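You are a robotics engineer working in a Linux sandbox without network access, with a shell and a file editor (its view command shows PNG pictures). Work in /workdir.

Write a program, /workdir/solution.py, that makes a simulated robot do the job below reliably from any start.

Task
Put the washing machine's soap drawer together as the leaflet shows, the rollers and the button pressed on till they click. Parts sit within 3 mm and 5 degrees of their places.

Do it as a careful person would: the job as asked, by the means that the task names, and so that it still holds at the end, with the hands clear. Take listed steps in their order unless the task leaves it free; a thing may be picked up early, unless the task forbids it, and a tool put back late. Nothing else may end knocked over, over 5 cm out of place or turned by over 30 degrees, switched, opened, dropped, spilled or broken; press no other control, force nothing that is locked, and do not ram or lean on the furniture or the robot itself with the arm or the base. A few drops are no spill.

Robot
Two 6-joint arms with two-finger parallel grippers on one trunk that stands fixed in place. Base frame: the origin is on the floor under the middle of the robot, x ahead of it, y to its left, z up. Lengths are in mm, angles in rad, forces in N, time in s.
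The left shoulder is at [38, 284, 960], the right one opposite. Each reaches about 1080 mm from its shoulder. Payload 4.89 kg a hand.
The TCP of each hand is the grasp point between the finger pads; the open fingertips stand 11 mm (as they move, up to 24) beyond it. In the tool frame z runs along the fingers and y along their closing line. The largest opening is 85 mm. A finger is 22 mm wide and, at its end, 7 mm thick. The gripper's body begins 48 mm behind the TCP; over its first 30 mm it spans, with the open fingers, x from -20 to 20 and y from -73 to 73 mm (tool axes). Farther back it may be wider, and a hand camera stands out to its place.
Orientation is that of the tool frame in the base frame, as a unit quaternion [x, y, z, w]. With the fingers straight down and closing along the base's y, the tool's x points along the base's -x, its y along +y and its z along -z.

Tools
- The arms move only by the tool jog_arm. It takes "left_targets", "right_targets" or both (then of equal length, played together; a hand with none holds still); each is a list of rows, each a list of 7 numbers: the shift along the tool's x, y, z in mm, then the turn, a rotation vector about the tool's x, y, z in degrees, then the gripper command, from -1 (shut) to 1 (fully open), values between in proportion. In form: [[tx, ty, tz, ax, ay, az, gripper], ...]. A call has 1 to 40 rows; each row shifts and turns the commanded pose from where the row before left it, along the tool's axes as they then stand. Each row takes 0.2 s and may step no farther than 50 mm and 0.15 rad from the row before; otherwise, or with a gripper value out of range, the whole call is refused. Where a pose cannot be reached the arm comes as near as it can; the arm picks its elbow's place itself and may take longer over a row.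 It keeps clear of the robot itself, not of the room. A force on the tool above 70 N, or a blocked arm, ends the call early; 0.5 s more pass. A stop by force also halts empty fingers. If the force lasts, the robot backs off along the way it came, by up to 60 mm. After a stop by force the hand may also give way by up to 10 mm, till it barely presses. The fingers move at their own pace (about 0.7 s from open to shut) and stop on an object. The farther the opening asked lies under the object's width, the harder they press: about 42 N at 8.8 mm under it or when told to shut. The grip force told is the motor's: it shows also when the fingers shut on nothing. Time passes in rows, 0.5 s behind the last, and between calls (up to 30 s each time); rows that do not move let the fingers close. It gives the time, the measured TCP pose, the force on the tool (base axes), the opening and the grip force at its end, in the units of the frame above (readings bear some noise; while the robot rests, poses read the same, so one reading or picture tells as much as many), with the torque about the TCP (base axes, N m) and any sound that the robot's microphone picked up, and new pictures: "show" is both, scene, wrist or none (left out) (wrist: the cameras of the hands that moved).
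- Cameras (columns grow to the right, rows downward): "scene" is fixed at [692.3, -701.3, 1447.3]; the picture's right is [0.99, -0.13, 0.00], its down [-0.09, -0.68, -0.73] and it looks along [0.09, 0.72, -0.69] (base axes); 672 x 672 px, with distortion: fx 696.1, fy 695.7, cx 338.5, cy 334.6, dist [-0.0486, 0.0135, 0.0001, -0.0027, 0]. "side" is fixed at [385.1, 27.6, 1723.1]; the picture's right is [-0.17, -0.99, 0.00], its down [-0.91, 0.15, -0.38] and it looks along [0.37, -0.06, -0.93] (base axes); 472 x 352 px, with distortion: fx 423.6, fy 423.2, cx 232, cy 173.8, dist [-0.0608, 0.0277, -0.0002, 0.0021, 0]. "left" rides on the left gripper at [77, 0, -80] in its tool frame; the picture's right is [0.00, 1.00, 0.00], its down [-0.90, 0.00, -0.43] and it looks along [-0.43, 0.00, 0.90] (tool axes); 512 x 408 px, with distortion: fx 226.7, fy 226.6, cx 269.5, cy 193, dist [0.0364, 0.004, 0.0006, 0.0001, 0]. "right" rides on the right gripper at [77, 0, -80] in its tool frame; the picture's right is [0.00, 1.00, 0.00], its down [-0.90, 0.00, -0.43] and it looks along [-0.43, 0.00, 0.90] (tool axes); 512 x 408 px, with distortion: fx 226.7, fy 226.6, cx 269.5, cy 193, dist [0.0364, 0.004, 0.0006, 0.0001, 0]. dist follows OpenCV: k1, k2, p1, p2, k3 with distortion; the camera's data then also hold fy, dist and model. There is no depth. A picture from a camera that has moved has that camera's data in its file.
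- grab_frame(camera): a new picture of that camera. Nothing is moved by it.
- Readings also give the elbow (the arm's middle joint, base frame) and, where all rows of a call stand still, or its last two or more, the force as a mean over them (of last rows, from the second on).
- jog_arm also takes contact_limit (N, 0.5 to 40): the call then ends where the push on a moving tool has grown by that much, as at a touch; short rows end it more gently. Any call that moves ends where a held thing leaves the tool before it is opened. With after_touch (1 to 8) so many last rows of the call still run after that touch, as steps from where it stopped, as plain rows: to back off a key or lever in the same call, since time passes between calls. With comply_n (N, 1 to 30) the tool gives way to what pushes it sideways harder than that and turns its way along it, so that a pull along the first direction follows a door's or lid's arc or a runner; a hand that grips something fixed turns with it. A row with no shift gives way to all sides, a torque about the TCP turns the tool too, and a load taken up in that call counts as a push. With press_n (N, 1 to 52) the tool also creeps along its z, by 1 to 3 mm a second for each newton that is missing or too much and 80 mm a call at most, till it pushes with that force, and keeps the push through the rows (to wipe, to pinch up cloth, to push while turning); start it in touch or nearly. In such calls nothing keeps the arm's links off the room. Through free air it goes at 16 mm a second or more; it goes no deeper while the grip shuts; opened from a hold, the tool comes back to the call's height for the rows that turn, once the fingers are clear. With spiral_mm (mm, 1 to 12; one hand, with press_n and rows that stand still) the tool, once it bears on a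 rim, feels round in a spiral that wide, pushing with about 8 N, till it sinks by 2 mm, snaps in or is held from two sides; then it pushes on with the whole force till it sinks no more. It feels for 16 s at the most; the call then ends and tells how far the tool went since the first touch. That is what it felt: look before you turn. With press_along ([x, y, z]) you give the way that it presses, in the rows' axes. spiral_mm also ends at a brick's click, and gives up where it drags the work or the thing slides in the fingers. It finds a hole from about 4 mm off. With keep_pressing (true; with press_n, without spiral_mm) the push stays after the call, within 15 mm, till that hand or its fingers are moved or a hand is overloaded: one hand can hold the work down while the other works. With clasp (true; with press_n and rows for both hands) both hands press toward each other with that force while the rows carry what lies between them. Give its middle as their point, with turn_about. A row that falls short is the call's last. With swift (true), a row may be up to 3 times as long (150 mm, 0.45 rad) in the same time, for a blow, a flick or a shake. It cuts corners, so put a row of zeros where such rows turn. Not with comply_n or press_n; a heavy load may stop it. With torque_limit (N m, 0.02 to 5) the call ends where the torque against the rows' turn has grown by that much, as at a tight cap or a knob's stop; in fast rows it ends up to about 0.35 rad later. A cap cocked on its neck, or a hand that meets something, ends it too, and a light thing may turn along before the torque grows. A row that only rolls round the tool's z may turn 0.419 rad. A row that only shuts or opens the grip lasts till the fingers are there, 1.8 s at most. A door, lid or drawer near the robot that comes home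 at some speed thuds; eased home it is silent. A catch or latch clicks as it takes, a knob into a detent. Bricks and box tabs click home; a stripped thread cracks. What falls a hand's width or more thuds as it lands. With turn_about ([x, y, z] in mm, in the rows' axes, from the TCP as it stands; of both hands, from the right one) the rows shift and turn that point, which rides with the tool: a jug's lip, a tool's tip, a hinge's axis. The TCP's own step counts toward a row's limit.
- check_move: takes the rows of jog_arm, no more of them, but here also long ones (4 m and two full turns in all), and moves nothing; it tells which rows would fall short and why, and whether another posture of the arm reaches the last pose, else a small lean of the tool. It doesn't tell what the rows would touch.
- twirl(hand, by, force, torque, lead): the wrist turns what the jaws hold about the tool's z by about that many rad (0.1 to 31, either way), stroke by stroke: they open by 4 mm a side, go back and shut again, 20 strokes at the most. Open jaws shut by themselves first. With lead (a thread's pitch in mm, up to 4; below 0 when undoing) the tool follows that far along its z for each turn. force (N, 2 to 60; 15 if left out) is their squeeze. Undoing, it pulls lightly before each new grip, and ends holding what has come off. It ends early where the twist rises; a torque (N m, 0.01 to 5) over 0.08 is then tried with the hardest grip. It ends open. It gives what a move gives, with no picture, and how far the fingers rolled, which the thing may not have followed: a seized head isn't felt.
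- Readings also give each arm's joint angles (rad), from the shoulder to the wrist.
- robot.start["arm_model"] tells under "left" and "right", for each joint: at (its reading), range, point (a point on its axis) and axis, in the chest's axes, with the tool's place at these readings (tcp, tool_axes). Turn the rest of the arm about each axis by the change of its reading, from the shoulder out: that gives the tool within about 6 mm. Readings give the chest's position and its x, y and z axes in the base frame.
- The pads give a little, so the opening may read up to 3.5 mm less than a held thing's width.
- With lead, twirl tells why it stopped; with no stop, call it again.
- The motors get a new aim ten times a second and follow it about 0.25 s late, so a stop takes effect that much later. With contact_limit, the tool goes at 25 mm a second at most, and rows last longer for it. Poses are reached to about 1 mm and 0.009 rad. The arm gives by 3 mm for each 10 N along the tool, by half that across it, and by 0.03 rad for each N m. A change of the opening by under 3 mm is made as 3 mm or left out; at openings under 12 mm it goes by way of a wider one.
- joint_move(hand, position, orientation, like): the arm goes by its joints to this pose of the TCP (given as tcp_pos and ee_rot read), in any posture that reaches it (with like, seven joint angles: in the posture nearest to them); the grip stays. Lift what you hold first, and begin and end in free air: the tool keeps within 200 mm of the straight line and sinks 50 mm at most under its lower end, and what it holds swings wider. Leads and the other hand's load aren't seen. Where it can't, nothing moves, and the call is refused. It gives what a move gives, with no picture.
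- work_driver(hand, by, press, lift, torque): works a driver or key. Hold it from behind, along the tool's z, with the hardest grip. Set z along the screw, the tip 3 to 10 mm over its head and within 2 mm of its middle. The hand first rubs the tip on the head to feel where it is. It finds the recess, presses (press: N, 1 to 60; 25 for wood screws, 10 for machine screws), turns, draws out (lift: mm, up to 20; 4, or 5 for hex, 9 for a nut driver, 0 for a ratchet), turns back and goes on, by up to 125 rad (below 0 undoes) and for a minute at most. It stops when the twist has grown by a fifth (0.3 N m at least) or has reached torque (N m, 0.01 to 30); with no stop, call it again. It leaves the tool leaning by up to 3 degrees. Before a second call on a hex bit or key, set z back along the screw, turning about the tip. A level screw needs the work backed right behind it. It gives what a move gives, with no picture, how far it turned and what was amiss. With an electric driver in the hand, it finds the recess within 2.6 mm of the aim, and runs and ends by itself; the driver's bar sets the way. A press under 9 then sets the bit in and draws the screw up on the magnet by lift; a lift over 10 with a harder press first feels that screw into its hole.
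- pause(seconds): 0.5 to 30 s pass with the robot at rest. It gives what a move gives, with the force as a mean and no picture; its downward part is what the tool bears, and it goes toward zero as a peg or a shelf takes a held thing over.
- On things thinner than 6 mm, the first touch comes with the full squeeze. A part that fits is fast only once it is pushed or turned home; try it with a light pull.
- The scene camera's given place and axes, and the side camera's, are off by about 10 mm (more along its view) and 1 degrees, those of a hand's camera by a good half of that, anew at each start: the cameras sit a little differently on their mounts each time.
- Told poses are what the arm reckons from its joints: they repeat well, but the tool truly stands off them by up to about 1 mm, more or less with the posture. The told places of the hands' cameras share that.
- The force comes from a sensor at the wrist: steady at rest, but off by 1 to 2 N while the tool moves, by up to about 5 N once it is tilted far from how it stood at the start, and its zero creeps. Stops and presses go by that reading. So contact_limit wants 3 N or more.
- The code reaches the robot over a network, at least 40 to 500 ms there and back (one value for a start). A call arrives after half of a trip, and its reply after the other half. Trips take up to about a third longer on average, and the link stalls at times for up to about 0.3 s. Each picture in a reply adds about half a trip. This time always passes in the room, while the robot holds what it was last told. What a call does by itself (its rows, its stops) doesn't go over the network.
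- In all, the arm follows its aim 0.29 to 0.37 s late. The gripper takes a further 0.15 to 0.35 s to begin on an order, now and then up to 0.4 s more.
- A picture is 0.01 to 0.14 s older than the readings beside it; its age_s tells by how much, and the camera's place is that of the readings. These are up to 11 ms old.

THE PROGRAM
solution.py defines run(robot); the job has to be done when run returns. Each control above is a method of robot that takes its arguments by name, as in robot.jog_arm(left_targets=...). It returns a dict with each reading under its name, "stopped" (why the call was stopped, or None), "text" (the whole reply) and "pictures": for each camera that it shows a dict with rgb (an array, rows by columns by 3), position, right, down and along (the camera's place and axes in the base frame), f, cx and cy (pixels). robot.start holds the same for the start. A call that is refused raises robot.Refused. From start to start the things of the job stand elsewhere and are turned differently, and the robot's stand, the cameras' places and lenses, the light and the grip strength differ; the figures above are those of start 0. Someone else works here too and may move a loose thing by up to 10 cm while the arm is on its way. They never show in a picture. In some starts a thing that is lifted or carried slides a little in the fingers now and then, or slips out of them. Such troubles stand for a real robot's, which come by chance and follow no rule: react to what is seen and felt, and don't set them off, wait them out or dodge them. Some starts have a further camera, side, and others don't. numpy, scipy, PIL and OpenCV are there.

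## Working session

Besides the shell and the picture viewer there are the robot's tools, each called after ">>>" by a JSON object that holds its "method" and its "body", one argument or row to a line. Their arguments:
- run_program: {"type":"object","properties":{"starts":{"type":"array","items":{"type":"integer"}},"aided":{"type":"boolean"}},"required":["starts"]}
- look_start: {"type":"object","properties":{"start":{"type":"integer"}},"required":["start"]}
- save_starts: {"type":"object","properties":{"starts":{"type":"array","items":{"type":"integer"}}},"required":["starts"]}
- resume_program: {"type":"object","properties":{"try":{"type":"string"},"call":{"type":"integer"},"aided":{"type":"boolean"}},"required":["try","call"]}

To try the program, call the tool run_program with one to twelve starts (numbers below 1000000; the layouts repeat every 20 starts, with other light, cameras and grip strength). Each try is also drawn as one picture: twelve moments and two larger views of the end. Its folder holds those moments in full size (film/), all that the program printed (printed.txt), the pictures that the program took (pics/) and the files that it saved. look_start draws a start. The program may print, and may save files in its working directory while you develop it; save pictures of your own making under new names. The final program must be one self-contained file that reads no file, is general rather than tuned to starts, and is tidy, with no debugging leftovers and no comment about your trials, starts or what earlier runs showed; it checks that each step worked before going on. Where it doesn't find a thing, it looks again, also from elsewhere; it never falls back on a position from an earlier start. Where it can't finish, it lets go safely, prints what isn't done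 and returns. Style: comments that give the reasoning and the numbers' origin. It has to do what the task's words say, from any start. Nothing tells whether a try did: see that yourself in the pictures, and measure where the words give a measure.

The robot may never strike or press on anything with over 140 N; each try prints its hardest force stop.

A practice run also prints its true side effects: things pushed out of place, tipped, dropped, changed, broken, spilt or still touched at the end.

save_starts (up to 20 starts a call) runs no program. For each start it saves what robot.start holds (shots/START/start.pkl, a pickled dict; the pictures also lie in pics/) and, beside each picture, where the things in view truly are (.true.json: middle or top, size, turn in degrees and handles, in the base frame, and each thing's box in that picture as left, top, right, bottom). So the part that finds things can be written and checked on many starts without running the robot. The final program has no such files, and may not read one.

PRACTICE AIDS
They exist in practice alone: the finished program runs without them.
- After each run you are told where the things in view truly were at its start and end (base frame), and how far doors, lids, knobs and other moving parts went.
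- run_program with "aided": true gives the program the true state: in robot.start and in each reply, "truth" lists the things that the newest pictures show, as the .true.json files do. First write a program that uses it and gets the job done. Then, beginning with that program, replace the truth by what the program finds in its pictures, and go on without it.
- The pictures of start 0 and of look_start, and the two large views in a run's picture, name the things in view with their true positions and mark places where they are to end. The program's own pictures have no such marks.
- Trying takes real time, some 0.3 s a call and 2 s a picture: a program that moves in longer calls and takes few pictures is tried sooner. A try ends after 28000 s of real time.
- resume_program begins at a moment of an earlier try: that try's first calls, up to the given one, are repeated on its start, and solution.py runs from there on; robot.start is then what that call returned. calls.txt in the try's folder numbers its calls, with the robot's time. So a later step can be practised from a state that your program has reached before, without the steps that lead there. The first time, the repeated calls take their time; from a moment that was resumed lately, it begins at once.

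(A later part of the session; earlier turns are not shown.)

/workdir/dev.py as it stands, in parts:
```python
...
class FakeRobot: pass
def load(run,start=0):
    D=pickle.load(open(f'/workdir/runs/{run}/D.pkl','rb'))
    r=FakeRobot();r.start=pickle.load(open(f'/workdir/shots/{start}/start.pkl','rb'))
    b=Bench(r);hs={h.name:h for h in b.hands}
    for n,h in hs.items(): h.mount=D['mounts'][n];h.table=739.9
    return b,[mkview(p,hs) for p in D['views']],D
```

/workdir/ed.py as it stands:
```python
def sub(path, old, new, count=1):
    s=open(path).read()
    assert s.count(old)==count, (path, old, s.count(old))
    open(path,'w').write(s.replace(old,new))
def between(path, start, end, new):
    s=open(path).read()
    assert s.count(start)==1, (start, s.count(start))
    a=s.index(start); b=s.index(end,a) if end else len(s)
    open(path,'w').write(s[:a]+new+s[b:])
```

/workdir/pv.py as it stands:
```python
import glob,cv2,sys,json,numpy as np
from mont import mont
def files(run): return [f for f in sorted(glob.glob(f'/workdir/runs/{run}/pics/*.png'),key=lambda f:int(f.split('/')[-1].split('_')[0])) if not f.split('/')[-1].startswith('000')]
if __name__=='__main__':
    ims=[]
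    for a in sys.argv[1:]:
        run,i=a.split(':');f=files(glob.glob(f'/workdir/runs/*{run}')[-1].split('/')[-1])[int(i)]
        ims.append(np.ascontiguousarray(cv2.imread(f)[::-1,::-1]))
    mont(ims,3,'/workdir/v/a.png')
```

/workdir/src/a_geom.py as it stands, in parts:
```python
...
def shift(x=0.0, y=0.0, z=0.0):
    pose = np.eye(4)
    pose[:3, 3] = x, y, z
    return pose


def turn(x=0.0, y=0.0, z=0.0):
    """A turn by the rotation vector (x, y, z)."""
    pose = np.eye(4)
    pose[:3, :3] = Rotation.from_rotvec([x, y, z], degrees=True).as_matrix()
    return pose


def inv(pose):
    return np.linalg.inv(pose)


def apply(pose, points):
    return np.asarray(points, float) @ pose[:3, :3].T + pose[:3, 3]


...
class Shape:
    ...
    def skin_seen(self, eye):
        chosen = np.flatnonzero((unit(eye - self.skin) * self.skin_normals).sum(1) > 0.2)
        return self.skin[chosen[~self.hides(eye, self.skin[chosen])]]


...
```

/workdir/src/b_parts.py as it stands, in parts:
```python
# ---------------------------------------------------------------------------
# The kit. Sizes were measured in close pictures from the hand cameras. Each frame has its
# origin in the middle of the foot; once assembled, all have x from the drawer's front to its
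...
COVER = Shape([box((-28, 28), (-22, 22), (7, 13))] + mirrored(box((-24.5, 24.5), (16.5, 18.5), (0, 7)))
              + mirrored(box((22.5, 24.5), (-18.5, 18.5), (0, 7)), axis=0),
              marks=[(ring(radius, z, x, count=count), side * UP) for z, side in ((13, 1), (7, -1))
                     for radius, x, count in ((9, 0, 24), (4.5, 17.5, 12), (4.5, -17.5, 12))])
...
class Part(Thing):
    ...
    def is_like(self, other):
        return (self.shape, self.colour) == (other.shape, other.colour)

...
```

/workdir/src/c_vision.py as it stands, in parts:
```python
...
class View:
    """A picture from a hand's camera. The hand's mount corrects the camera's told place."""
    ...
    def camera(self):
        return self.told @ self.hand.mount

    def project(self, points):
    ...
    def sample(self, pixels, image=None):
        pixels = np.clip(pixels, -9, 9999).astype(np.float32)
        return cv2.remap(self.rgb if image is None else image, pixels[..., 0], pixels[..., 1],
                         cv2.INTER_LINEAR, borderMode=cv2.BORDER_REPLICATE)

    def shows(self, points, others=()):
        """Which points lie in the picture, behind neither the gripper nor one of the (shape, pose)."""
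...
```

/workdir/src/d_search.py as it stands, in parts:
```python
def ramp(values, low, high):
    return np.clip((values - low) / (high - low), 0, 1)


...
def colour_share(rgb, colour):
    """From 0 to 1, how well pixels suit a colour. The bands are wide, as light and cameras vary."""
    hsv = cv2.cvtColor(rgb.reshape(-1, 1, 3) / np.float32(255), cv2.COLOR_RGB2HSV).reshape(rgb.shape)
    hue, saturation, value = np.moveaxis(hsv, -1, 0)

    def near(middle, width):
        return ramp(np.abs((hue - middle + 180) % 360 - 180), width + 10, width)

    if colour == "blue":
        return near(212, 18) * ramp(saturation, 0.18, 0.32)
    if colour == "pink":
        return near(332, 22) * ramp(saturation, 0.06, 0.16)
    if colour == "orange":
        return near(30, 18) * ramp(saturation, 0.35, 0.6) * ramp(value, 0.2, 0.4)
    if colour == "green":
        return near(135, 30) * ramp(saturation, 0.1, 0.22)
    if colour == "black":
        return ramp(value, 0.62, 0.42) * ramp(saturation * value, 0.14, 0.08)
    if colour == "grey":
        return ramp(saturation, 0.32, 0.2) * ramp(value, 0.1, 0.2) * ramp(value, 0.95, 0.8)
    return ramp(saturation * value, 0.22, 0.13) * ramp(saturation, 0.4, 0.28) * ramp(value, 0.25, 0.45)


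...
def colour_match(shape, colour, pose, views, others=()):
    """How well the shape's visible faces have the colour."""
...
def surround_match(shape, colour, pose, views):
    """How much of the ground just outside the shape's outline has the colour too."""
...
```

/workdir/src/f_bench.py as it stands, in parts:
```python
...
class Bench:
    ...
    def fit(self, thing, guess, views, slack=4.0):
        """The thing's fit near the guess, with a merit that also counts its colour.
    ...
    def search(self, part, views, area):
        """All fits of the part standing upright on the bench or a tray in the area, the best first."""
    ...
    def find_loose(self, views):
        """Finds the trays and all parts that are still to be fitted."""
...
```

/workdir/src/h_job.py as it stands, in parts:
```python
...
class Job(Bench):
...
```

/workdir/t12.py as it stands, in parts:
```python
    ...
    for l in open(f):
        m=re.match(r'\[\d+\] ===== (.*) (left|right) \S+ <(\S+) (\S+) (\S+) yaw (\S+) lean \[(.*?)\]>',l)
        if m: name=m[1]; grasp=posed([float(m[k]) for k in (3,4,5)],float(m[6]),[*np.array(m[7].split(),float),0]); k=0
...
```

View /workdir/v/a.png

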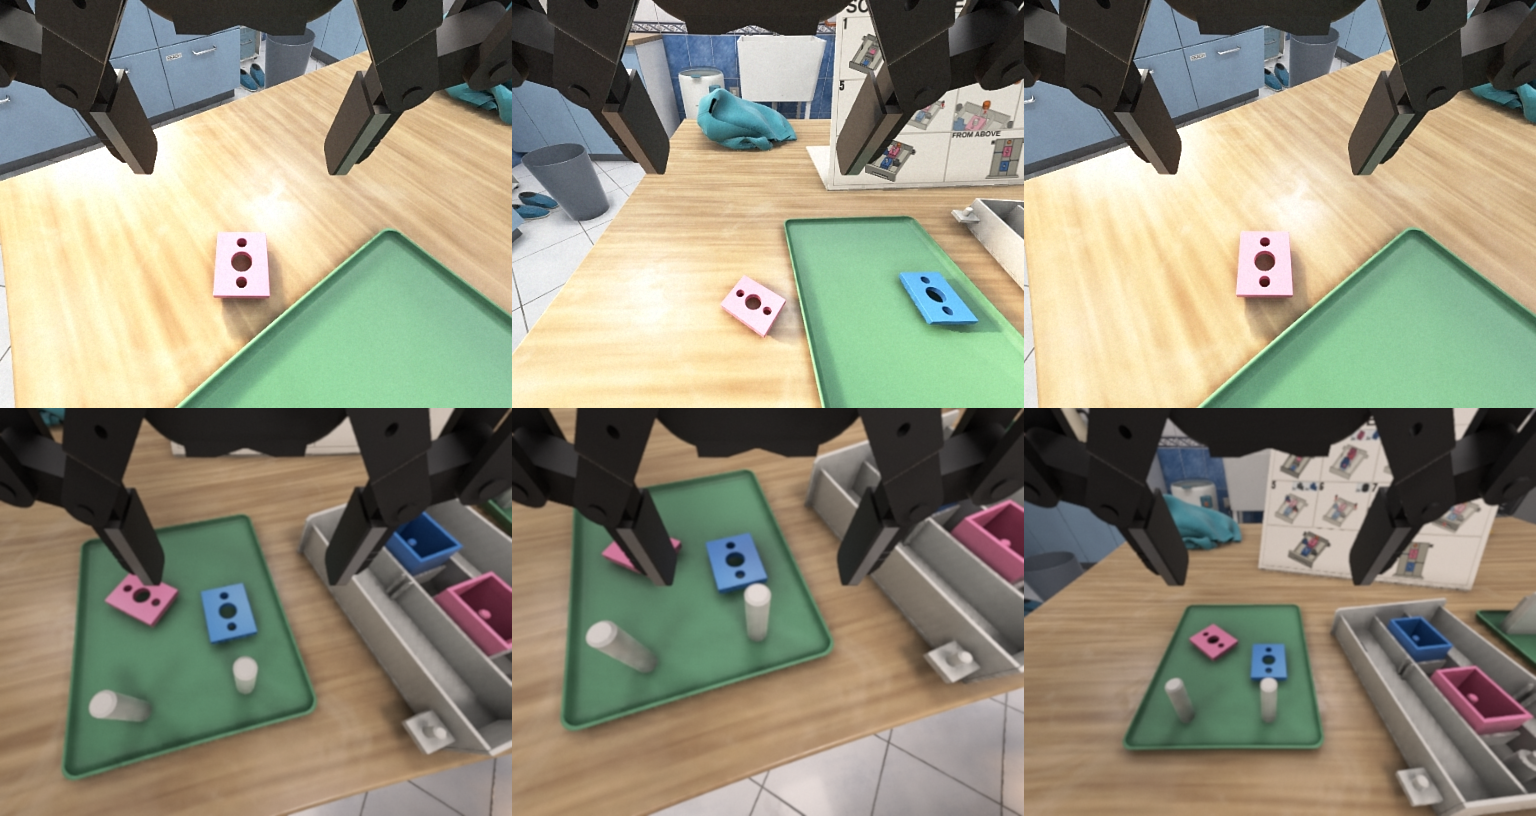

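```bash
cd /workdir && cat > mg.py <<'EOF'
import glob,re,sys,collections,numpy as np
S=collections.defaultdict(list)
for pre in sys.argv[1:]:
  for f in sorted(glob.glob(f'runs/{pre}*/log.txt')):
    run=f.split('start')[1].split('/')[0];part=''
    for l in open(f):
        w=l.replace('(',' ').replace(')',' ').split()
        kind=lambda s:[k for k in ('tube','insert','cover','comb','flap','roller','button','panel','shell') if k in s][0]
        if w[1]=='=====': part=kind(l.split('<')[0])+(' p' if 'pink' in l and 'tube' not in l else '')
        elif w[1]=='draw': part='shell'
        elif w[1]=='confirm' and float(w[2])>0.2: S['confirm '+part].append((float(w[2]),run))
        elif w[1]=='shell': S['shell'].append((float(w[2]),run))
        elif w[1]=='inspect': S['inspect q '+part].append((float(w[2]),run));S['inspect c '+part].append((float(w[3]),run))
        elif w[1]=='over': S['over '+kind(l)].append((float([x for x in w if re.match(r'^\d\.\d\d$',x)][0]),run))
        elif w[1]=='find' and w[2]!='shell':
            m=re.findall(r'\((\d\.\d\d) ',l);k=kind(l.split('(')[0])
            if m: S['find '+k].append((float(m[0]),run))
            if len(m)>1 and not any(t in l for t in ('tube in the pink','left roller')): S['false '+k].append((-float(m[1]),run))
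        elif w[1]=='calib': 
            m=[float(x) for x in re.search(r'\[([^\]]*)\]',l.split('calib')[1]).group(1).split()];S['calib 7th'].append((-sorted(m+[9]*7)[6],run));S['calib max'].append((-max(m+[0]),run))
for k in sorted(S):
    v=sorted(S[k]);seen={}
    for x,r in v: seen.setdefault(r,x)
    print('%-20s n %4d med %.2f  worst'%(k,len(v),abs(v[len(v)//2][0])),' '.join('%.2f(%s)'%(abs(x),r) for r,x in list(seen.items())[:4]))
EOF
python3 mg.py 019 020 023 028
```

```text
calib 7th            n   60 med 0.28  worst 0.51(2808) 0.48(158) 0.47(4102) 0.47(4708)
calib max            n   60 med 0.44  worst 1.04(2808) 0.87(158) 0.82(2505) 0.79(3216)
confirm button       n   58 med 0.86  worst 0.45(2707) 0.51(4910) 0.57(3014) 0.59(5112)
confirm comb         n   58 med 0.74  worst 0.56(5011) 0.57(2707) 0.58(4405) 0.63(2808)
confirm cover        n   58 med 0.99  worst 0.88(4001) 0.89(2303) 0.90(3115) 0.97(2606)
confirm cover p      n   70 med 0.99  worst 0.23(4405) 0.85(2707) 0.86(2000) 0.87(119)
confirm flap         n   58 med 0.83  worst 0.69(4910) 0.71(2202) 0.71(5112) 0.72(2505)
confirm insert       n   59 med 0.97  worst 0.85(4203) 0.92(158) 0.92(4506) 0.93(2404)
confirm insert p     n   64 med 0.97  worst 0.28(3115) 0.90(2707) 0.92(158) 0.92(4001)
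confirm panel        n   58 med 0.67  worst 0.56(4405) 0.57(119) 0.58(149) 0.58(3014)
confirm roller       n  118 med 0.88  worst 0.68(158) 0.70(119) 0.70(2606) 0.70(3014)
confirm shell        n   18 med 0.81  worst 0.58(129) 0.63(3216) 0.75(3115) 0.78(158)
confirm tube         n  127 med 0.64  worst 0.35(4910) 0.44(3014) 0.45(2910) 0.49(119)
false button         n   40 med 0.27  worst 0.75(3115) 0.75(3216) 0.74(149) 0.73(2303)
false comb           n   40 med 0.40  worst 0.71(3216) 0.67(4001) 0.57(4304) 0.54(3014)
false cover          n   78 med 0.39  worst 0.82(4304) 0.57(3115) 0.54(4405) 0.52(158)
false flap           n   40 med 0.00  worst 0.78(149) 0.77(4809) 0.69(129) 0.49(2606)
false insert         n   70 med 0.46  worst 0.92(2404) 0.91(4304) 0.89(158) 0.88(2606)
false panel          n   40 med 0.52  worst 0.82(2707) 0.78(2910) 0.62(149) 0.61(129)
false roller         n   40 med 0.33  worst 0.48(2101) 0.47(4405) 0.46(4001) 0.45(3216)
false tube           n   37 med 0.32  worst 0.39(3115) 0.37(2505) 0.37(4607) 0.36(3216)
find button          n   40 med 0.74  worst 0.45(2707) 0.68(4405) 0.68(5011) 0.69(2808)
find comb            n   40 med 0.71  worst 0.56(2707) 0.63(3014) 0.66(119) 0.66(3115)
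find cover           n   78 med 0.86  worst 0.00(3115) 0.41(4405) 0.77(119) 0.77(4203)
find flap            n   40 med 0.81  worst 0.73(4708) 0.74(2808) 0.74(3115) 0.74(4910)
find insert          n   70 med 0.89  worst 0.30(3115) 0.81(2505) 0.83(119) 0.83(158)
find panel           n   40 med 0.73  worst 0.64(3115) 0.66(4405) 0.68(2606) 0.68(2808)
find roller          n   80 med 0.78  worst 0.71(119) 0.71(4809) 0.71(5112) 0.72(129)
find tube            n   73 med 0.63  worst 0.47(3115) 0.55(4708) 0.56(158) 0.56(5011)
inspect c button     n   46 med 0.88  worst 0.37(2707) 0.58(158) 0.65(2202) 0.68(2505)
inspect c comb       n   29 med 1.00  worst 0.93(2707) 0.95(2505) 0.96(2202) 0.97(2606)
inspect c cover      n   29 med 0.98  worst 0.72(4102) 0.83(2505) 0.84(4607) 0.87(3115)
inspect c cover p    n   29 med 0.99  worst 0.91(2707) 0.94(149) 0.95(2505) 0.96(158)
inspect c flap       n   29 med 0.91  worst 0.79(158) 0.80(3115) 0.82(2707) 0.84(4203)
inspect c insert     n   36 med 0.98  worst 0.92(4102) 0.95(2202) 0.95(2808) 0.95(3115)
inspect c insert p   n   34 med 1.00  worst 0.87(2707) 0.96(2202) 0.97(149) 0.98(158)
inspect c panel      n   34 med 0.99  worst 0.84(119) 0.87(149) 0.87(4607) 0.91(129)
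inspect c roller     n   97 med 0.96  worst 0.75(149) 0.77(4405) 0.78(4001) 0.79(2707)
inspect c tube       n   60 med 0.88  worst 0.79(158) 0.82(2505) 0.82(4102) 0.82(4203)
inspect q button     n   46 med 0.83  worst 0.72(2606) 0.73(3014) 0.77(2910) 0.77(5011)
inspect q comb       n   29 med 0.77  worst 0.68(2505) 0.69(4910) 0.70(2808) 0.70(4203)
inspect q cover      n   29 med 0.91  worst 0.79(4910) 0.85(2505) 0.87(2101) 0.88(119)
inspect q cover p    n   29 med 0.87  worst 0.72(2910) 0.74(149) 0.76(158) 0.76(2606)
inspect q flap       n   29 med 0.85  worst 0.76(4708) 0.77(158) 0.78(4809) 0.79(149)
inspect q insert     n   36 med 0.90  worst 0.85(158) 0.85(2910) 0.85(4910) 0.87(2000)
inspect q insert p   n   34 med 0.89  worst 0.82(158) 0.83(129) 0.84(119) 0.84(2404)
inspect q panel      n   34 med 0.95  worst 0.71(129) 0.77(149) 0.83(2707) 0.85(158)
inspect q roller     n   97 med 0.88  worst 0.60(119) 0.64(158) 0.65(2606) 0.67(129)
inspect q tube       n   60 med 0.83  worst 0.61(2910) 0.65(3014) 0.71(4910) 0.73(119)
over button          n   29 med 0.82  worst 0.73(2910) 0.75(2404) 0.75(2606) 0.76(3014)
over comb            n   29 med 0.76  worst 0.59(119) 0.67(4102) 0.68(2101) 0.70(4910)
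over cover           n   58 med 0.83  worst 0.73(4405) 0.76(119) 0.76(2707) 0.76(4102)
over flap            n   29 med 0.83  worst 0.76(3014) 0.79(2606) 0.80(119) 0.81(4203)
over panel           n   29 med 0.70  worst 0.50(3014) 0.61(158) 0.62(129) 0.63(119)
over roller          n   58 med 0.81  worst 0.66(2606) 0.69(4203) 0.70(4001) 0.70(4102)
shell                n 1278 med 0.92  worst 0.71(158) 0.73(2707) 0.73(2910) 0.74(2606)
```

```bash
cd /workdir && cat > t25.py <<'EOF'
from dev import *
import json,re,dev
from pv import files
def replay(run):
    D=pickle.load(open(f'/workdir/runs/{run}/D.pkl','rb'));fr=FakeRobot();fr.start=pickle.load(open('/workdir/shots/0/start.pkl','rb'))
    b=Job(fr);hs={h.name:h for h in b.hands};off={}
    for n,h in hs.items():
        h.mount=D['mounts'][n];h.table=D['shell0'][2,3];off[n]=inv(View(fr.start['pictures'][n],h,h.tool,85).told)@h.tool
    F=files(run)
    def view(i,w=85):
        p=json.load(open(F[i][:-3]+'json'));p['rgb']=cv2.imread(F[i])[:,:,::-1];n=F[i].split('_')[-1][:-4]
        told=View(p,hs[n],np.eye(4),w).told;return View(p,hs[n],told@off[n],w)
    b.shell.pose=D['shell0'];return b,view
if __name__=='__main__':
  mod,rem=int(sys.argv[1]),int(sys.argv[2])
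  for k,r in enumerate(sorted(glob.glob('/workdir/runs/028*'))):
    if k%mod!=rem: continue
    run=r.split('/')[-1];b,view=replay(run);N=[]
    dev.note=lambda *a:N.append(a)
    b.find_loose([view(i) for i in [*range(5),*range(13,18)]]);s=run[9:]+' find'
    for _,name,fits in N:
        other=[f[0] for f in fits[1:] if np.linalg.norm(f[4][:2,3]-fits[0][4][:2,3])>3 or name=='panel' and abs(f[4][0,0]-fits[0][4][0,0])>1]
        s+=' %s %d/%d'%(name[:2]+name.split()[-1][:2],100*fits[0][0],100*max(other+[0]))
    print(s);C={};part=None
    for l in open(r+'/log.txt'):
        w=l.split()
        if w[1]=='=====': part=[p for p in b.parts if l.split('===== ')[1].startswith(p.name)][0]
        if w[1]=='confirm' and part and float(w[2])>0.2:
            x,y,z,yaw=map(float,re.search(r'<(\S+) (\S+) (\S+) yaw (\S+)',l).groups());old=part.pose
            for p in b.parts[:b.parts.index(part)]: p.pose=None
            twins=[p for p in b.parts if p.is_like(part)]
            for p in twins: p.pose=None
            C.setdefault(part.name[:2]+part.name.split()[-1][:2],[]).append(b.fit(part,shift(x,y,z)@turn(z=yaw),[view(int(w[0][1:-1]))]).merit)
    print(run[9:],'conf',' '.join('%s %d'%(k,100*min(v)) for k,v in C.items()),flush=True)
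EOF
./p2.sh t25.py > /tmp/before; cat > /tmp/e4.py <<'EOF'
from ed import *
f='src/d_search.py'
sub(f,'''    def near(middle, width):
        return ramp(np.abs((hue - middle + 180) % 360 - 180), width + 10, width)
''','''    def near(middle, width):
        # Overexposure cuts off the strongest channel, which shifts the hue.
        return ramp(np.abs((hue - middle + 180) % 360 - 180) - 20 * ramp(value, 0.94, 0.99), width + 10, width)
''')
sub(f,'''    return ramp(saturation * value, 0.22, 0.13) * ramp(saturation, 0.4, 0.28) * ramp(value, 0.25, 0.45)
''','''    dull_tray = near(135, 30) * ramp(saturation, 0.18, 0.28)
    return ramp(saturation * value, 0.22, 0.13) * ramp(saturation, 0.4, 0.28) * ramp(value, 0.25, 0.45) * (1 - dull_tray)
''')
EOF
PYTHONPATH=. python3 /tmp/e4.py; ./p2.sh t25.py > /tmp/after; paste -d'\n' /tmp/before /tmp/after
```

```text
4001 conf piin 92 blin 96 tuin 72 pico 87 blco 87 coco 73 flfl 79 lero 90 riro 93 bubu 73 papa 68
4001 conf piin 92 blin 96 tuin 86 pico 87 blco 87 coco 73 flfl 79 lero 90 riro 93 bubu 73 papa 90
4001 find piin 92/42 blin 88/38 papa 71/52 flfl 82/0 pico 85/42 blco 86/36 bubu 71/0 coco 71/66 tuin 73/67 tuin 67/25 lero 77/76 riro 76/43
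4001 find piin 92/42 blin 88/38 papa 82/52 flfl 82/0 pico 85/42 blco 86/36 bubu 71/0 coco 71/66 tuin 81/75 tuin 75/26 lero 77/76 riro 76/43
4102 conf piin 95 blin 95 tuin 53 pico 97 blco 99 coco 69 flfl 79 lero 85 riro 86 bubu 63 papa 72
4102 conf piin 95 blin 95 tuin 72 pico 97 blco 99 coco 69 flfl 79 lero 85 riro 86 bubu 63 papa 91
4102 find piin 88/52 blin 89/44 papa 72/52 flfl 78/0 pico 81/42 blco 79/34 bubu 68/0 coco 70/40 tuin 62/59 tuin 59/27 lero 78/76 riro 76/38
4102 find piin 88/52 blin 89/44 papa 83/61 flfl 78/0 pico 81/42 blco 79/34 bubu 68/0 coco 70/40 tuin 79/78 tuin 78/27 lero 78/76 riro 76/38
4203 conf piin 96 blin 84 tuin 51 pico 96 blco 100 coco 81 flfl 80 lero 76 riro 88 bubu 84 papa 67
4203 conf piin 96 blin 84 tuin 72 pico 96 blco 100 coco 81 flfl 80 lero 76 riro 88 bubu 84 papa 89
4203 find piin 90/37 blin 90/61 papa 73/51 flfl 84/0 pico 77/36 blco 86/40 bubu 75/0 coco 62/42 tuin 62/60 tuin 60/29 lero 79/78 riro 78/33
4203 find piin 90/37 blin 90/61 papa 87/60 flfl 84/0 pico 77/36 blco 86/40 bubu 75/0 coco 62/42 tuin 78/76 tuin 76/29 lero 79/78 riro 78/33
4304 conf piin 92 blin 95 tuin 53 pico 99 blco 99 coco 82 flfl 91 lero 90 riro 92 bubu 76 papa 67
4304 conf piin 92 blin 95 tuin 73 pico 99 blco 99 coco 82 flfl 91 lero 90 riro 92 bubu 76 papa 86
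4304 find piin 90/50 blin 91/41 papa 70/53 flfl 76/0 pico 82/42 blco 81/37 bubu 76/0 coco 68/55 tuin 63/61 tuin 61/28 lero 79/77 riro 77/33
4304 find piin 90/50 blin 91/41 papa 79/59 flfl 76/0 pico 82/42 blco 81/37 bubu 76/0 coco 68/55 tuin 81/81 tuin 81/28 lero 79/77 riro 77/33
4405 conf piin 97 blin 96 tuin 61 pico 22 blco 98 coco 58 flfl 74 lero 92 riro 83 bubu 76 papa 57
4405 conf piin 97 blin 96 tuin 68 pico 22 blco 98 coco 58 flfl 74 lero 92 riro 83 bubu 76 papa 83
4405 find piin 85/48 blin 88/45 papa 67/52 flfl 84/0 pico 48/21 blco 86/38 bubu 74/15 coco 68/16 tuin 74/67 tuin 67/30 lero 83/77 riro 77/46
4405 find piin 85/50 blin 88/45 papa 88/67 flfl 84/0 pico 51/21 blco 86/40 bubu 74/15 coco 68/16 tuin 76/72 tuin 72/31 lero 83/77 riro 77/46
4506 conf piin 96 blin 91 tuin 75 pico 100 blco 100 coco 71 flfl 81 lero 92 riro 94 bubu 81 papa 75
4506 conf piin 96 blin 91 tuin 81 pico 100 blco 100 coco 71 flfl 81 lero 92 riro 94 bubu 81 papa 93
4506 find piin 93/54 blin 91/48 papa 73/52 flfl 82/45 pico 87/38 blco 89/41 bubu 78/0 coco 77/46 tuin 77/74 tuin 74/34 lero 85/83 riro 83/43
4506 find piin 93/54 blin 91/48 papa 79/39 flfl 82/45 pico 87/38 blco 89/41 bubu 78/0 coco 77/46 tuin 83/78 tuin 78/34 lero 85/83 riro 83/43
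4607 conf piin 96 blin 96 tuin 60 pico 100 blco 100 coco 74 flfl 77 lero 91 riro 92 bubu 77 papa 60
4607 conf piin 96 blin 96 tuin 75 pico 100 blco 100 coco 74 flfl 77 lero 91 riro 92 bubu 77 papa 88
4607 find piin 87/41 blin 89/49 papa 71/52 flfl 81/0 pico 87/36 blco 90/41 bubu 76/0 coco 66/45 tuin 63/60 tuin 60/37 lero 86/82 riro 82/32
4607 find piin 87/41 blin 89/49 papa 88/65 flfl 81/0 pico 87/36 blco 90/41 bubu 76/0 coco 66/45 tuin 82/78 tuin 78/37 lero 86/82 riro 82/32
4708 conf piin 96 blin 96 tuin 57 pico 100 blco 98 coco 64 flfl 77 lero 82 riro 83 bubu 84 papa 64
4708 conf piin 96 blin 96 tuin 78 pico 100 blco 98 coco 64 flfl 77 lero 82 riro 83 bubu 84 papa 89
4708 find piin 86/49 blin 88/43 papa 72/53 flfl 73/0 pico 86/40 blco 85/37 bubu 71/31 coco 72/37 tuin 63/56 tuin 56/33 lero 78/77 riro 77/44
4708 find piin 86/49 blin 88/43 papa 87/62 flfl 73/0 pico 86/40 blco 85/37 bubu 71/31 coco 72/37 tuin 79/73 tuin 73/33 lero 78/77 riro 77/44
4809 conf piin 97 blin 93 tuin 62 pico 90 blco 99 coco 70 flfl 86 lero 74 riro 90 bubu 91 papa 63
4809 conf piin 97 blin 93 tuin 73 pico 90 blco 99 coco 70 flfl 86 lero 74 riro 90 bubu 91 papa 87
4809 find piin 94/0 blin 88/45 papa 76/58 flfl 82/77 pico 84/41 blco 86/37 bubu 73/0 coco 79/13 tuin 70/68 tuin 68/20 lero 75/71 riro 71/19
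4809 find piin 94/0 blin 88/45 papa 82/61 flfl 82/77 pico 84/41 blco 86/37 bubu 73/0 coco 79/13 tuin 82/80 tuin 80/20 lero 75/71 riro 71/19
4910 conf piin 94 blin 95 tuin 34 pico 99 blco 99 coco 71 flfl 68 lero 90 riro 85 bubu 51 papa 61
4910 conf piin 94 blin 95 tuin 53 pico 99 blco 99 coco 71 flfl 68 lero 90 riro 85 bubu 51 papa 78
4910 find piin 88/40 blin 87/36 papa 74/56 flfl 78/42 pico 84/40 blco 82/32 bubu 70/0 coco 65/31 tuin 64/58 tuin 58/27 lero 77/75 riro 75/37
4910 find piin 88/40 blin 87/36 papa 85/62 flfl 78/42 pico 84/40 blco 82/32 bubu 70/0 coco 65/31 tuin 84/81 tuin 81/27 lero 77/75 riro 75/37
5011 conf piin 95 blin 96 tuin 49 pico 100 blco 98 coco 56 flfl 74 lero 79 riro 78 bubu 71 papa 63
5011 conf piin 95 blin 96 tuin 75 pico 100 blco 98 coco 56 flfl 74 lero 79 riro 78 bubu 71 papa 82
5011 find piin 96/41 blin 93/46 papa 74/56 flfl 82/33 pico 94/45 blco 88/38 bubu 68/7 coco 69/39 tuin 58/56 tuin 56/33 lero 84/81 riro 81/26
5011 find piin 96/41 blin 93/46 papa 89/66 flfl 82/33 pico 94/46 blco 88/38 bubu 68/7 coco 69/39 tuin 80/79 tuin 79/33 lero 84/81 riro 81/26
5112 conf piin 95 blin 93 tuin 69 pico 98 blco 98 coco 64 flfl 72 lero 84 riro 86 bubu 60 papa 61
5112 conf piin 95 blin 93 tuin 78 pico 98 blco 98 coco 64 flfl 72 lero 84 riro 86 bubu 60 papa 86
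5112 find piin 96/47 blin 87/50 papa 73/52 flfl 77/39 pico 89/41 blco 90/43 bubu 70/5 coco 69/45 tuin 77/70 tuin 70/33 lero 75/71 riro 71/35
5112 find piin 96/47 blin 87/50 papa 84/59 flfl 77/39 pico 89/41 blco 90/43 bubu 70/5 coco 69/45 tuin 81/75 tuin 75/33 lero 75/71 riro 71/35
```

```bash
cd /workdir && cat > /tmp/q.py <<'EOF'
import sys;sys.path.insert(0,'/workdir')
from t25 import *
b,view=replay('028_start4405')
P=shift(740.4,303.1,739.9)@turn(z=56)
for i in (0,1,2,54,55,56,57,58,59,64,74,89,90):
    v=view(i);pts=apply(P,COVER.skin_seen(apply(inv(P),v.camera[:3,3])));pts=pts[v.shows(pts)]
    if len(pts):
        c=v.sample(v.project(pts)[None])[0];m=np.median(c,0);print(i,m,cv2.cvtColor((m/255).astype(np.float32)[None,None],cv2.COLOR_RGB2HSV)[0,0],'%.2f'%colour_match(COVER,'pink',P,[v]),'%.2f'%surround_match(COVER,'pink',P,[v]))
for run,name in (('028_start4001','comb'),('028_start4809','flap')):
    b,view=replay(run);N=[];dev.note=lambda *a:N.append(a)
    b.find_loose([view(i) for i in [*range(5),*range(13,18)]])
    for _,n,fits in N:
        if n==name: print(run,n,[(np.round(f[:4],2),ps(f[4])) for f in fits])
EOF
python3 /tmp/q.py
```

```text
0 [254.06 240.29 250.4 ] [315.96   0.05   1.  ] 0.26 0.00
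1 [254.4  238.14 253.38] [303.77   0.06   1.  ] 0.18 0.00
2 [254.26 233.97 251.71] [307.54   0.08   1.  ] 0.22 0.00
54 [254.52 236.88 252.02] [308.49   0.07   1.  ] 0.21 0.00
55 [254.06 220.21 236.09] [331.86   0.13   1.  ] 0.64 0.00
56 [254.13 231.16 245.46] [322.67   0.09   1.  ] 0.36 0.00
57 [254.04 241.13 252.8 ] [305.79   0.05   1.  ] 0.18 0.00
58 [254.42 220.91 238.57] [328.38   0.13   1.  ] 0.63 0.00
59 [254.23 241.88 253.28] [304.65   0.05   1.  ] 0.17 0.00
64 [254.23 238.54 253.15] [304.13   0.06   1.  ] 0.17 0.00
74 [254.32 240.93 253.67] [302.91   0.05   1.  ] 0.14 0.00
89 [254.09 226.8  241.99] [326.61   0.11   1.  ] 0.45 0.00
90 [254.39 248.76 253.85] [305.7    0.02   1.  ] 0.18 0.00
028_start4001 comb [(array([  0.72,   0.75,   0.79, 799.  ]), '(757.23 -181.38 745.09) yaw -2.92 rv [-0.01 -0.01]'), (array([  0.66,   0.77,   0.68, 158.  ]), '(569.94 -350.50 740.54) yaw -0.67 rv [-4.04 -2.83]')]
028_start4809 flap [(array([  0.82,   0.82,   0.77, 681.  ]), '(878.22 -329.97 743.33) yaw 2.69 rv [-0.    0.01]'), (array([  0.77,   0.77,   0.61, 702.  ]), '(873.81 -330.14 743.40) yaw 177.27 rv [-0.2   4.59]')]
```

```bash
cd /workdir && ls && wc -l src/*.py && cat src/c_vision.py
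```

```text
ORC.pkl
ba.py
body.py
chk.py
dbg.py
dev.py
dims.py
dr.py
dr2.py
ed.py
exp1.py
exp10.py
exp2.py
exp3.py
exp4.py
exp5.py
exp6.py
exp7.py
exp8.py
exp9.py
final.py
lay.py
lg.sh
lib0.py
mg.py
mk.sh
mont.py
ortho.py
p2.sh
pics
pv.py
rim.py
runs
shots
solution.py
src
src_016
src_018
src_020
src_022
src_v1
start0
sv.py
t1.py
t10.py
t11.py
t12.py
t13.py
t14.py
t15.py
t16.py
t17.py
t18.py
t19.py
t2.py
t20.py
t21.py
t22.py
t23.py
t24.py
t25.py
t3.py
t4.py
t5.py
t6.py
t7.py
t8.py
t9.py
tr.py
tt.py
v
  194 src/a_geom.py
  148 src/b_parts.py
  181 src/c_vision.py
  202 src/d_search.py
  192 src/e_hand.py
  316 src/f_bench.py
  262 src/g_plan.py
  428 src/h_job.py
 1923 total

# ---------------------------------------------------------------------------
# Seeing
# ---------------------------------------------------------------------------

def tip_of(width):
    """How far the fingertips stand beyond the TCP: they swing on 57 mm links, 11 (open) to 24."""
    return 24 - 57 + math.sqrt(57 ** 2 - (width / 2 - 6.3) ** 2)


def hand_solids(width):
    """The gripper at this opening, in the tool frame: tapered pads, knuckles and body."""
    inner, tip = width / 2, tip_of(width)
    pad = np.vstack([box((-11, 11), (inner, inner + 7), (tip,)), box((-11, 11), (inner, inner + 15), (tip - 38,))])
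    knuckle = np.vstack([box((-14, 14), (inner, inner + 22), (tip - 38,)),
                         box((-20, 20), (0.3 * inner + 4, 0.6 * inner + 48), (-62,))])
    return mirrored(pad, knuckle) + [box((-20, 20), (-0.3 * inner - 61, 0.3 * inner + 61), (-140, -55))]


# The camera and the wrist, in the tool frame.
ARM = Shape([box((50, 100), (-26, 26), (-112, -60)), lathe((45, -110), (60, -130), (60, -220), count=12)], spacing=5.0)
HAND_SHAPES = {}


def hand_shape(width):
    width = round(width)
    if width not in HAND_SHAPES:
        HAND_SHAPES[width] = Shape(hand_solids(width), spacing=3.0)
    return HAND_SHAPES[width]


class View:
    """A picture from a hand's camera. The hand's mount corrects the camera's told place."""

    def __init__(self, picture, hand, tool, width):
        self.rgb = picture["rgb"].astype(np.float32)
        self.focal = np.array([picture["f"], picture.get("fy", picture["f"])])
        self.centre = np.array([picture["cx"], picture["cy"]])
        self.dist = picture.get("dist", np.zeros(5))
        self.told = shift(*picture["position"])
        axes = np.c_[picture["right"], picture["down"], picture["along"]]
        self.told[:3, :3] = Rotation.from_matrix(axes).as_matrix()
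        self.hand, self.tool, self.width = hand, tool, width
        self.in_the_way = [(hand_shape(width), tool, 1.5)]  # (shape, pose, margin): the gripper and its load
        self.range = np.full(self.rgb.shape[:2], 3000, np.float32)  # for each pixel, how far off a known thing is
        self.explained = np.zeros(self.rgb.shape[:2], np.float32)  # 1 on the edges of known things

    @property
    def camera(self):
        return self.told @ self.hand.mount

    def project(self, points):
        local = apply(inv(self.camera), points)
        x, y = np.moveaxis(local[..., :2] / np.maximum(local[..., 2:], 1.0), -1, 0)
        k1, k2, p1, p2 = self.dist[:4]
        r2 = np.minimum(x * x + y * y, 9.0)
        scale = 1 + k1 * r2 + k2 * r2 * r2
        return np.stack([x * scale + 2 * p1 * x * y + p2 * (r2 + 2 * x * x),
                         y * scale + 2 * p2 * x * y + p1 * (r2 + 2 * y * y)], -1) * self.focal + self.centre

    def sample(self, pixels, image=None):
        pixels = np.clip(pixels, -9, 9999).astype(np.float32)
        return cv2.remap(self.rgb if image is None else image, pixels[..., 0], pixels[..., 1],
                         cv2.INTER_LINEAR, borderMode=cv2.BORDER_REPLICATE)

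    def shows(self, points, others=()):
        """Which points lie in the picture, behind neither the gripper nor one of the (shape, pose)."""
        pixels = self.project(points)
        seen = ((pixels > 4) & (pixels < np.array(self.rgb.shape[1::-1]) - 5)).all(1)
        eye = self.camera[:3, 3]
        for shape, pose, grow in self.in_the_way + [(*other, -0.15) for other in others]:
            into = inv(pose)
            seen[seen] = ~shape.hides(apply(into, eye), apply(into, points[seen]), grow)
        return seen

    def explain(self, solids):
        """Casts the picture's rays at these (shape, pose), to note what they hide and where their edges show."""
        pixels = np.indices(self.range.shape[::-1], np.float32).T
        lens = np.c_[np.diag(np.r_[self.focal, 1])[:, :2], np.r_[self.centre, 1]]
        rays = cv2.undistortPoints(pixels.reshape(-1, 1, 2), lens, np.array(self.dist))[:, 0]
        rays = unit(np.c_[rays, np.ones(len(rays))]) @ self.camera[:3, :3].T
        ranges, normals = np.full(len(rays), 3000.0), np.zeros_like(rays)
        for shape, pose in solids:
            eye, local = apply(inv(pose), self.camera[:3, 3]), rays @ pose[:3, :3]
            near = np.flatnonzero(np.linalg.norm(np.cross(local, shape.middle - eye), axis=1) < shape.radius)
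            for planes in shape.planes:
                slope = local[near] @ planes[:, :3].T + 1e-9
                crossing = -(planes[:, :3] @ eye + planes[:, 3]) / slope
                enters = np.where(slope < 0, crossing, 0)
                hit = enters.max(1) < np.minimum(np.where(slope > 0, crossing, np.inf).min(1), ranges[near])
                ranges[near[hit]] = enters[hit].max(1)
                normals[near[hit]] = planes[enters[hit].argmax(1), :3] @ pose[:3, :3].T
        self.range = ranges.reshape(self.range.shape).astype(np.float32)
        bends = cv2.morphologyEx(normals.reshape(self.rgb.shape), cv2.MORPH_GRADIENT, np.ones((3, 3))).max(2) > 0.6
        steps = np.abs(cv2.Laplacian(self.range, -1)) > 4
        cross = cv2.getStructuringElement(cv2.MORPH_CROSS, (3, 3))
        self.explained = cv2.dilate((bends | steps).astype(np.float32), cross)


def measure_edges(shape, pose, view, reach, others=()):
    """Looks across each visible edge point, reach pixels either way, for the step in colour.

    Returns the points, the directions across them in the picture, how far off each step lies
    and its height.
    """
    eye = apply(inv(pose), view.camera[:3, 3])
    chosen = shape.edges_seen(eye)
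    chosen = chosen[view.shows(apply(pose, shape.points[chosen]), others)]
    columns, rows = view.project(apply(pose, shape.points[chosen])).round().astype(int).T
    chosen = chosen[view.explained[rows, columns] == 0]  # another thing's edge proves nothing about this one
    if not len(chosen):
        return np.zeros((0, 3)), np.zeros((0, 2)), np.zeros(0), np.zeros(0)
    local, tangents = shape.points[chosen], shape.tangents[chosen]
    points = apply(pose, local)
    pixels = view.project(points)
    lengthwise = unit(view.project(apply(pose, local + 0.1 * tangents)) - pixels)
    across = lengthwise[:, ::-1] * [1, -1]

    # The light comes from above, so an upward face is brighter than the wall or gap beside it.
    # That tells apart the two sides of a thin wall, which lie only a few pixels from each other.
    first, second, up = shape.first[chosen], shape.second[chosen], pose[2, :3]
    swap = (second @ up > first @ up)[:, None]
    upper, lower = np.where(swap, second, first), np.where(swap, first, second)
    inward = upper * (upper * lower).sum(1, keepdims=True) - lower
    bright_side = np.sign(((view.project(apply(pose, local + 0.1 * inward)) - pixels) * across).sum(1))
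    over_wall = (unit(eye - local) * lower).sum(1) > 0.1
    over_self = shape.hides(eye, local + 60 * unit(local - eye) - 0.6 * unit(inward))
    bright_side *= (upper @ up > 0.9) & ~shape.is_mark[chosen] & ~shape.is_smooth[chosen] & (over_wall | over_self)

    offsets = np.arange(-reach - 1.5, reach + 1.6, 0.5)
    line = pixels[:, None] + offsets[:, None] * across[:, None]
    profile = sum(view.sample(line + k * lengthwise[:, None]) for k in (-1, 0, 1)) / 3
    slope = (profile[:, 4:] - profile[:, :-4] + 2 * (profile[:, 3:-1] - profile[:, 1:-3])) / 4
    offsets = offsets[2:-2]
    height = np.linalg.norm(slope, axis=2)
    height[slope.sum(2) * bright_side[:, None] < 0] = 0
    before, middle, after = height[:, :-2], height[:, 1:-1], height[:, 2:]
    merit = np.where((middle >= before) & (middle > after), np.sqrt(middle), 0) / (1 + (offsets[1:-1] / reach) ** 2)
    rows, best = np.arange(len(merit)), merit.argmax(1)
    before, middle, after = before[rows, best], middle[rows, best], after[rows, best]
    fraction = 0.5 * (after - before) / np.maximum(2 * middle - before - after, 1e-6)
    return points, across, offsets[1:-1][best] + 0.5 * np.clip(fraction, -1, 1), middle * (merit[rows, best] > 0)


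class Fit:
    """A pose fitted to edges.

    sigma gives how far the pose may stray from the guess: in mm along, then in degrees about,
    the given axes. quality is the share of the visible edge points that were found in place.
    """

    def __init__(self, shape, guess, views, sigma, reaches=(5, 3, 2), others=(), axes=np.eye(3)):
        spin = np.kron(np.eye(2), axes)
        stiffness = spin @ np.diag(1 / np.square(sigma)) @ spin.T
        self.pose, self.quality, self.count = guess, 0.0, 0
        for reach in np.repeat(reaches, 2):
            pivot = apply(self.pose, shape.middle)
            slopes, misses, heights = [], [], []
            for view in views:
                points, across, miss, height = measure_edges(shape, self.pose, view, reach, others)
                moves = np.stack([view.project(points + 0.1 * axis) - view.project(points) for axis in np.eye(3)], 1)
                per_mm = (moves * across[:, None]).sum(2) / 0.1
                slopes.append(np.c_[per_mm, np.radians(np.cross(points - pivot, per_mm))])
                misses.append(miss)
                heights.append(height)
            slopes, misses, heights = np.vstack(slopes), np.concatenate(misses), np.concatenate(heights)
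            if len(misses) < 10:
                self.quality, self.count = 0.0, 0
                return
            strayed = step_between(guess, self.pose, shape.middle)
            step = np.zeros(6)
            for _ in range(4):
                # Neighbouring points err alike, so each counts as if it were a pixel off.
                left = misses - slopes @ step
                weights = np.clip((heights - 2) / 12, 0, 1) / (1 + (left / (0.25 * reach)) ** 2)
                step = np.linalg.solve(slopes.T @ (slopes * weights[:, None]) + stiffness,
                                       slopes.T @ (weights * misses) - stiffness @ strayed)
            self.pose = nudged(self.pose, step, pivot)
            self.count = len(misses)
            self.quality = float(np.mean((np.abs(misses - slopes @ step) < 0.9) & (heights > 5)))
```

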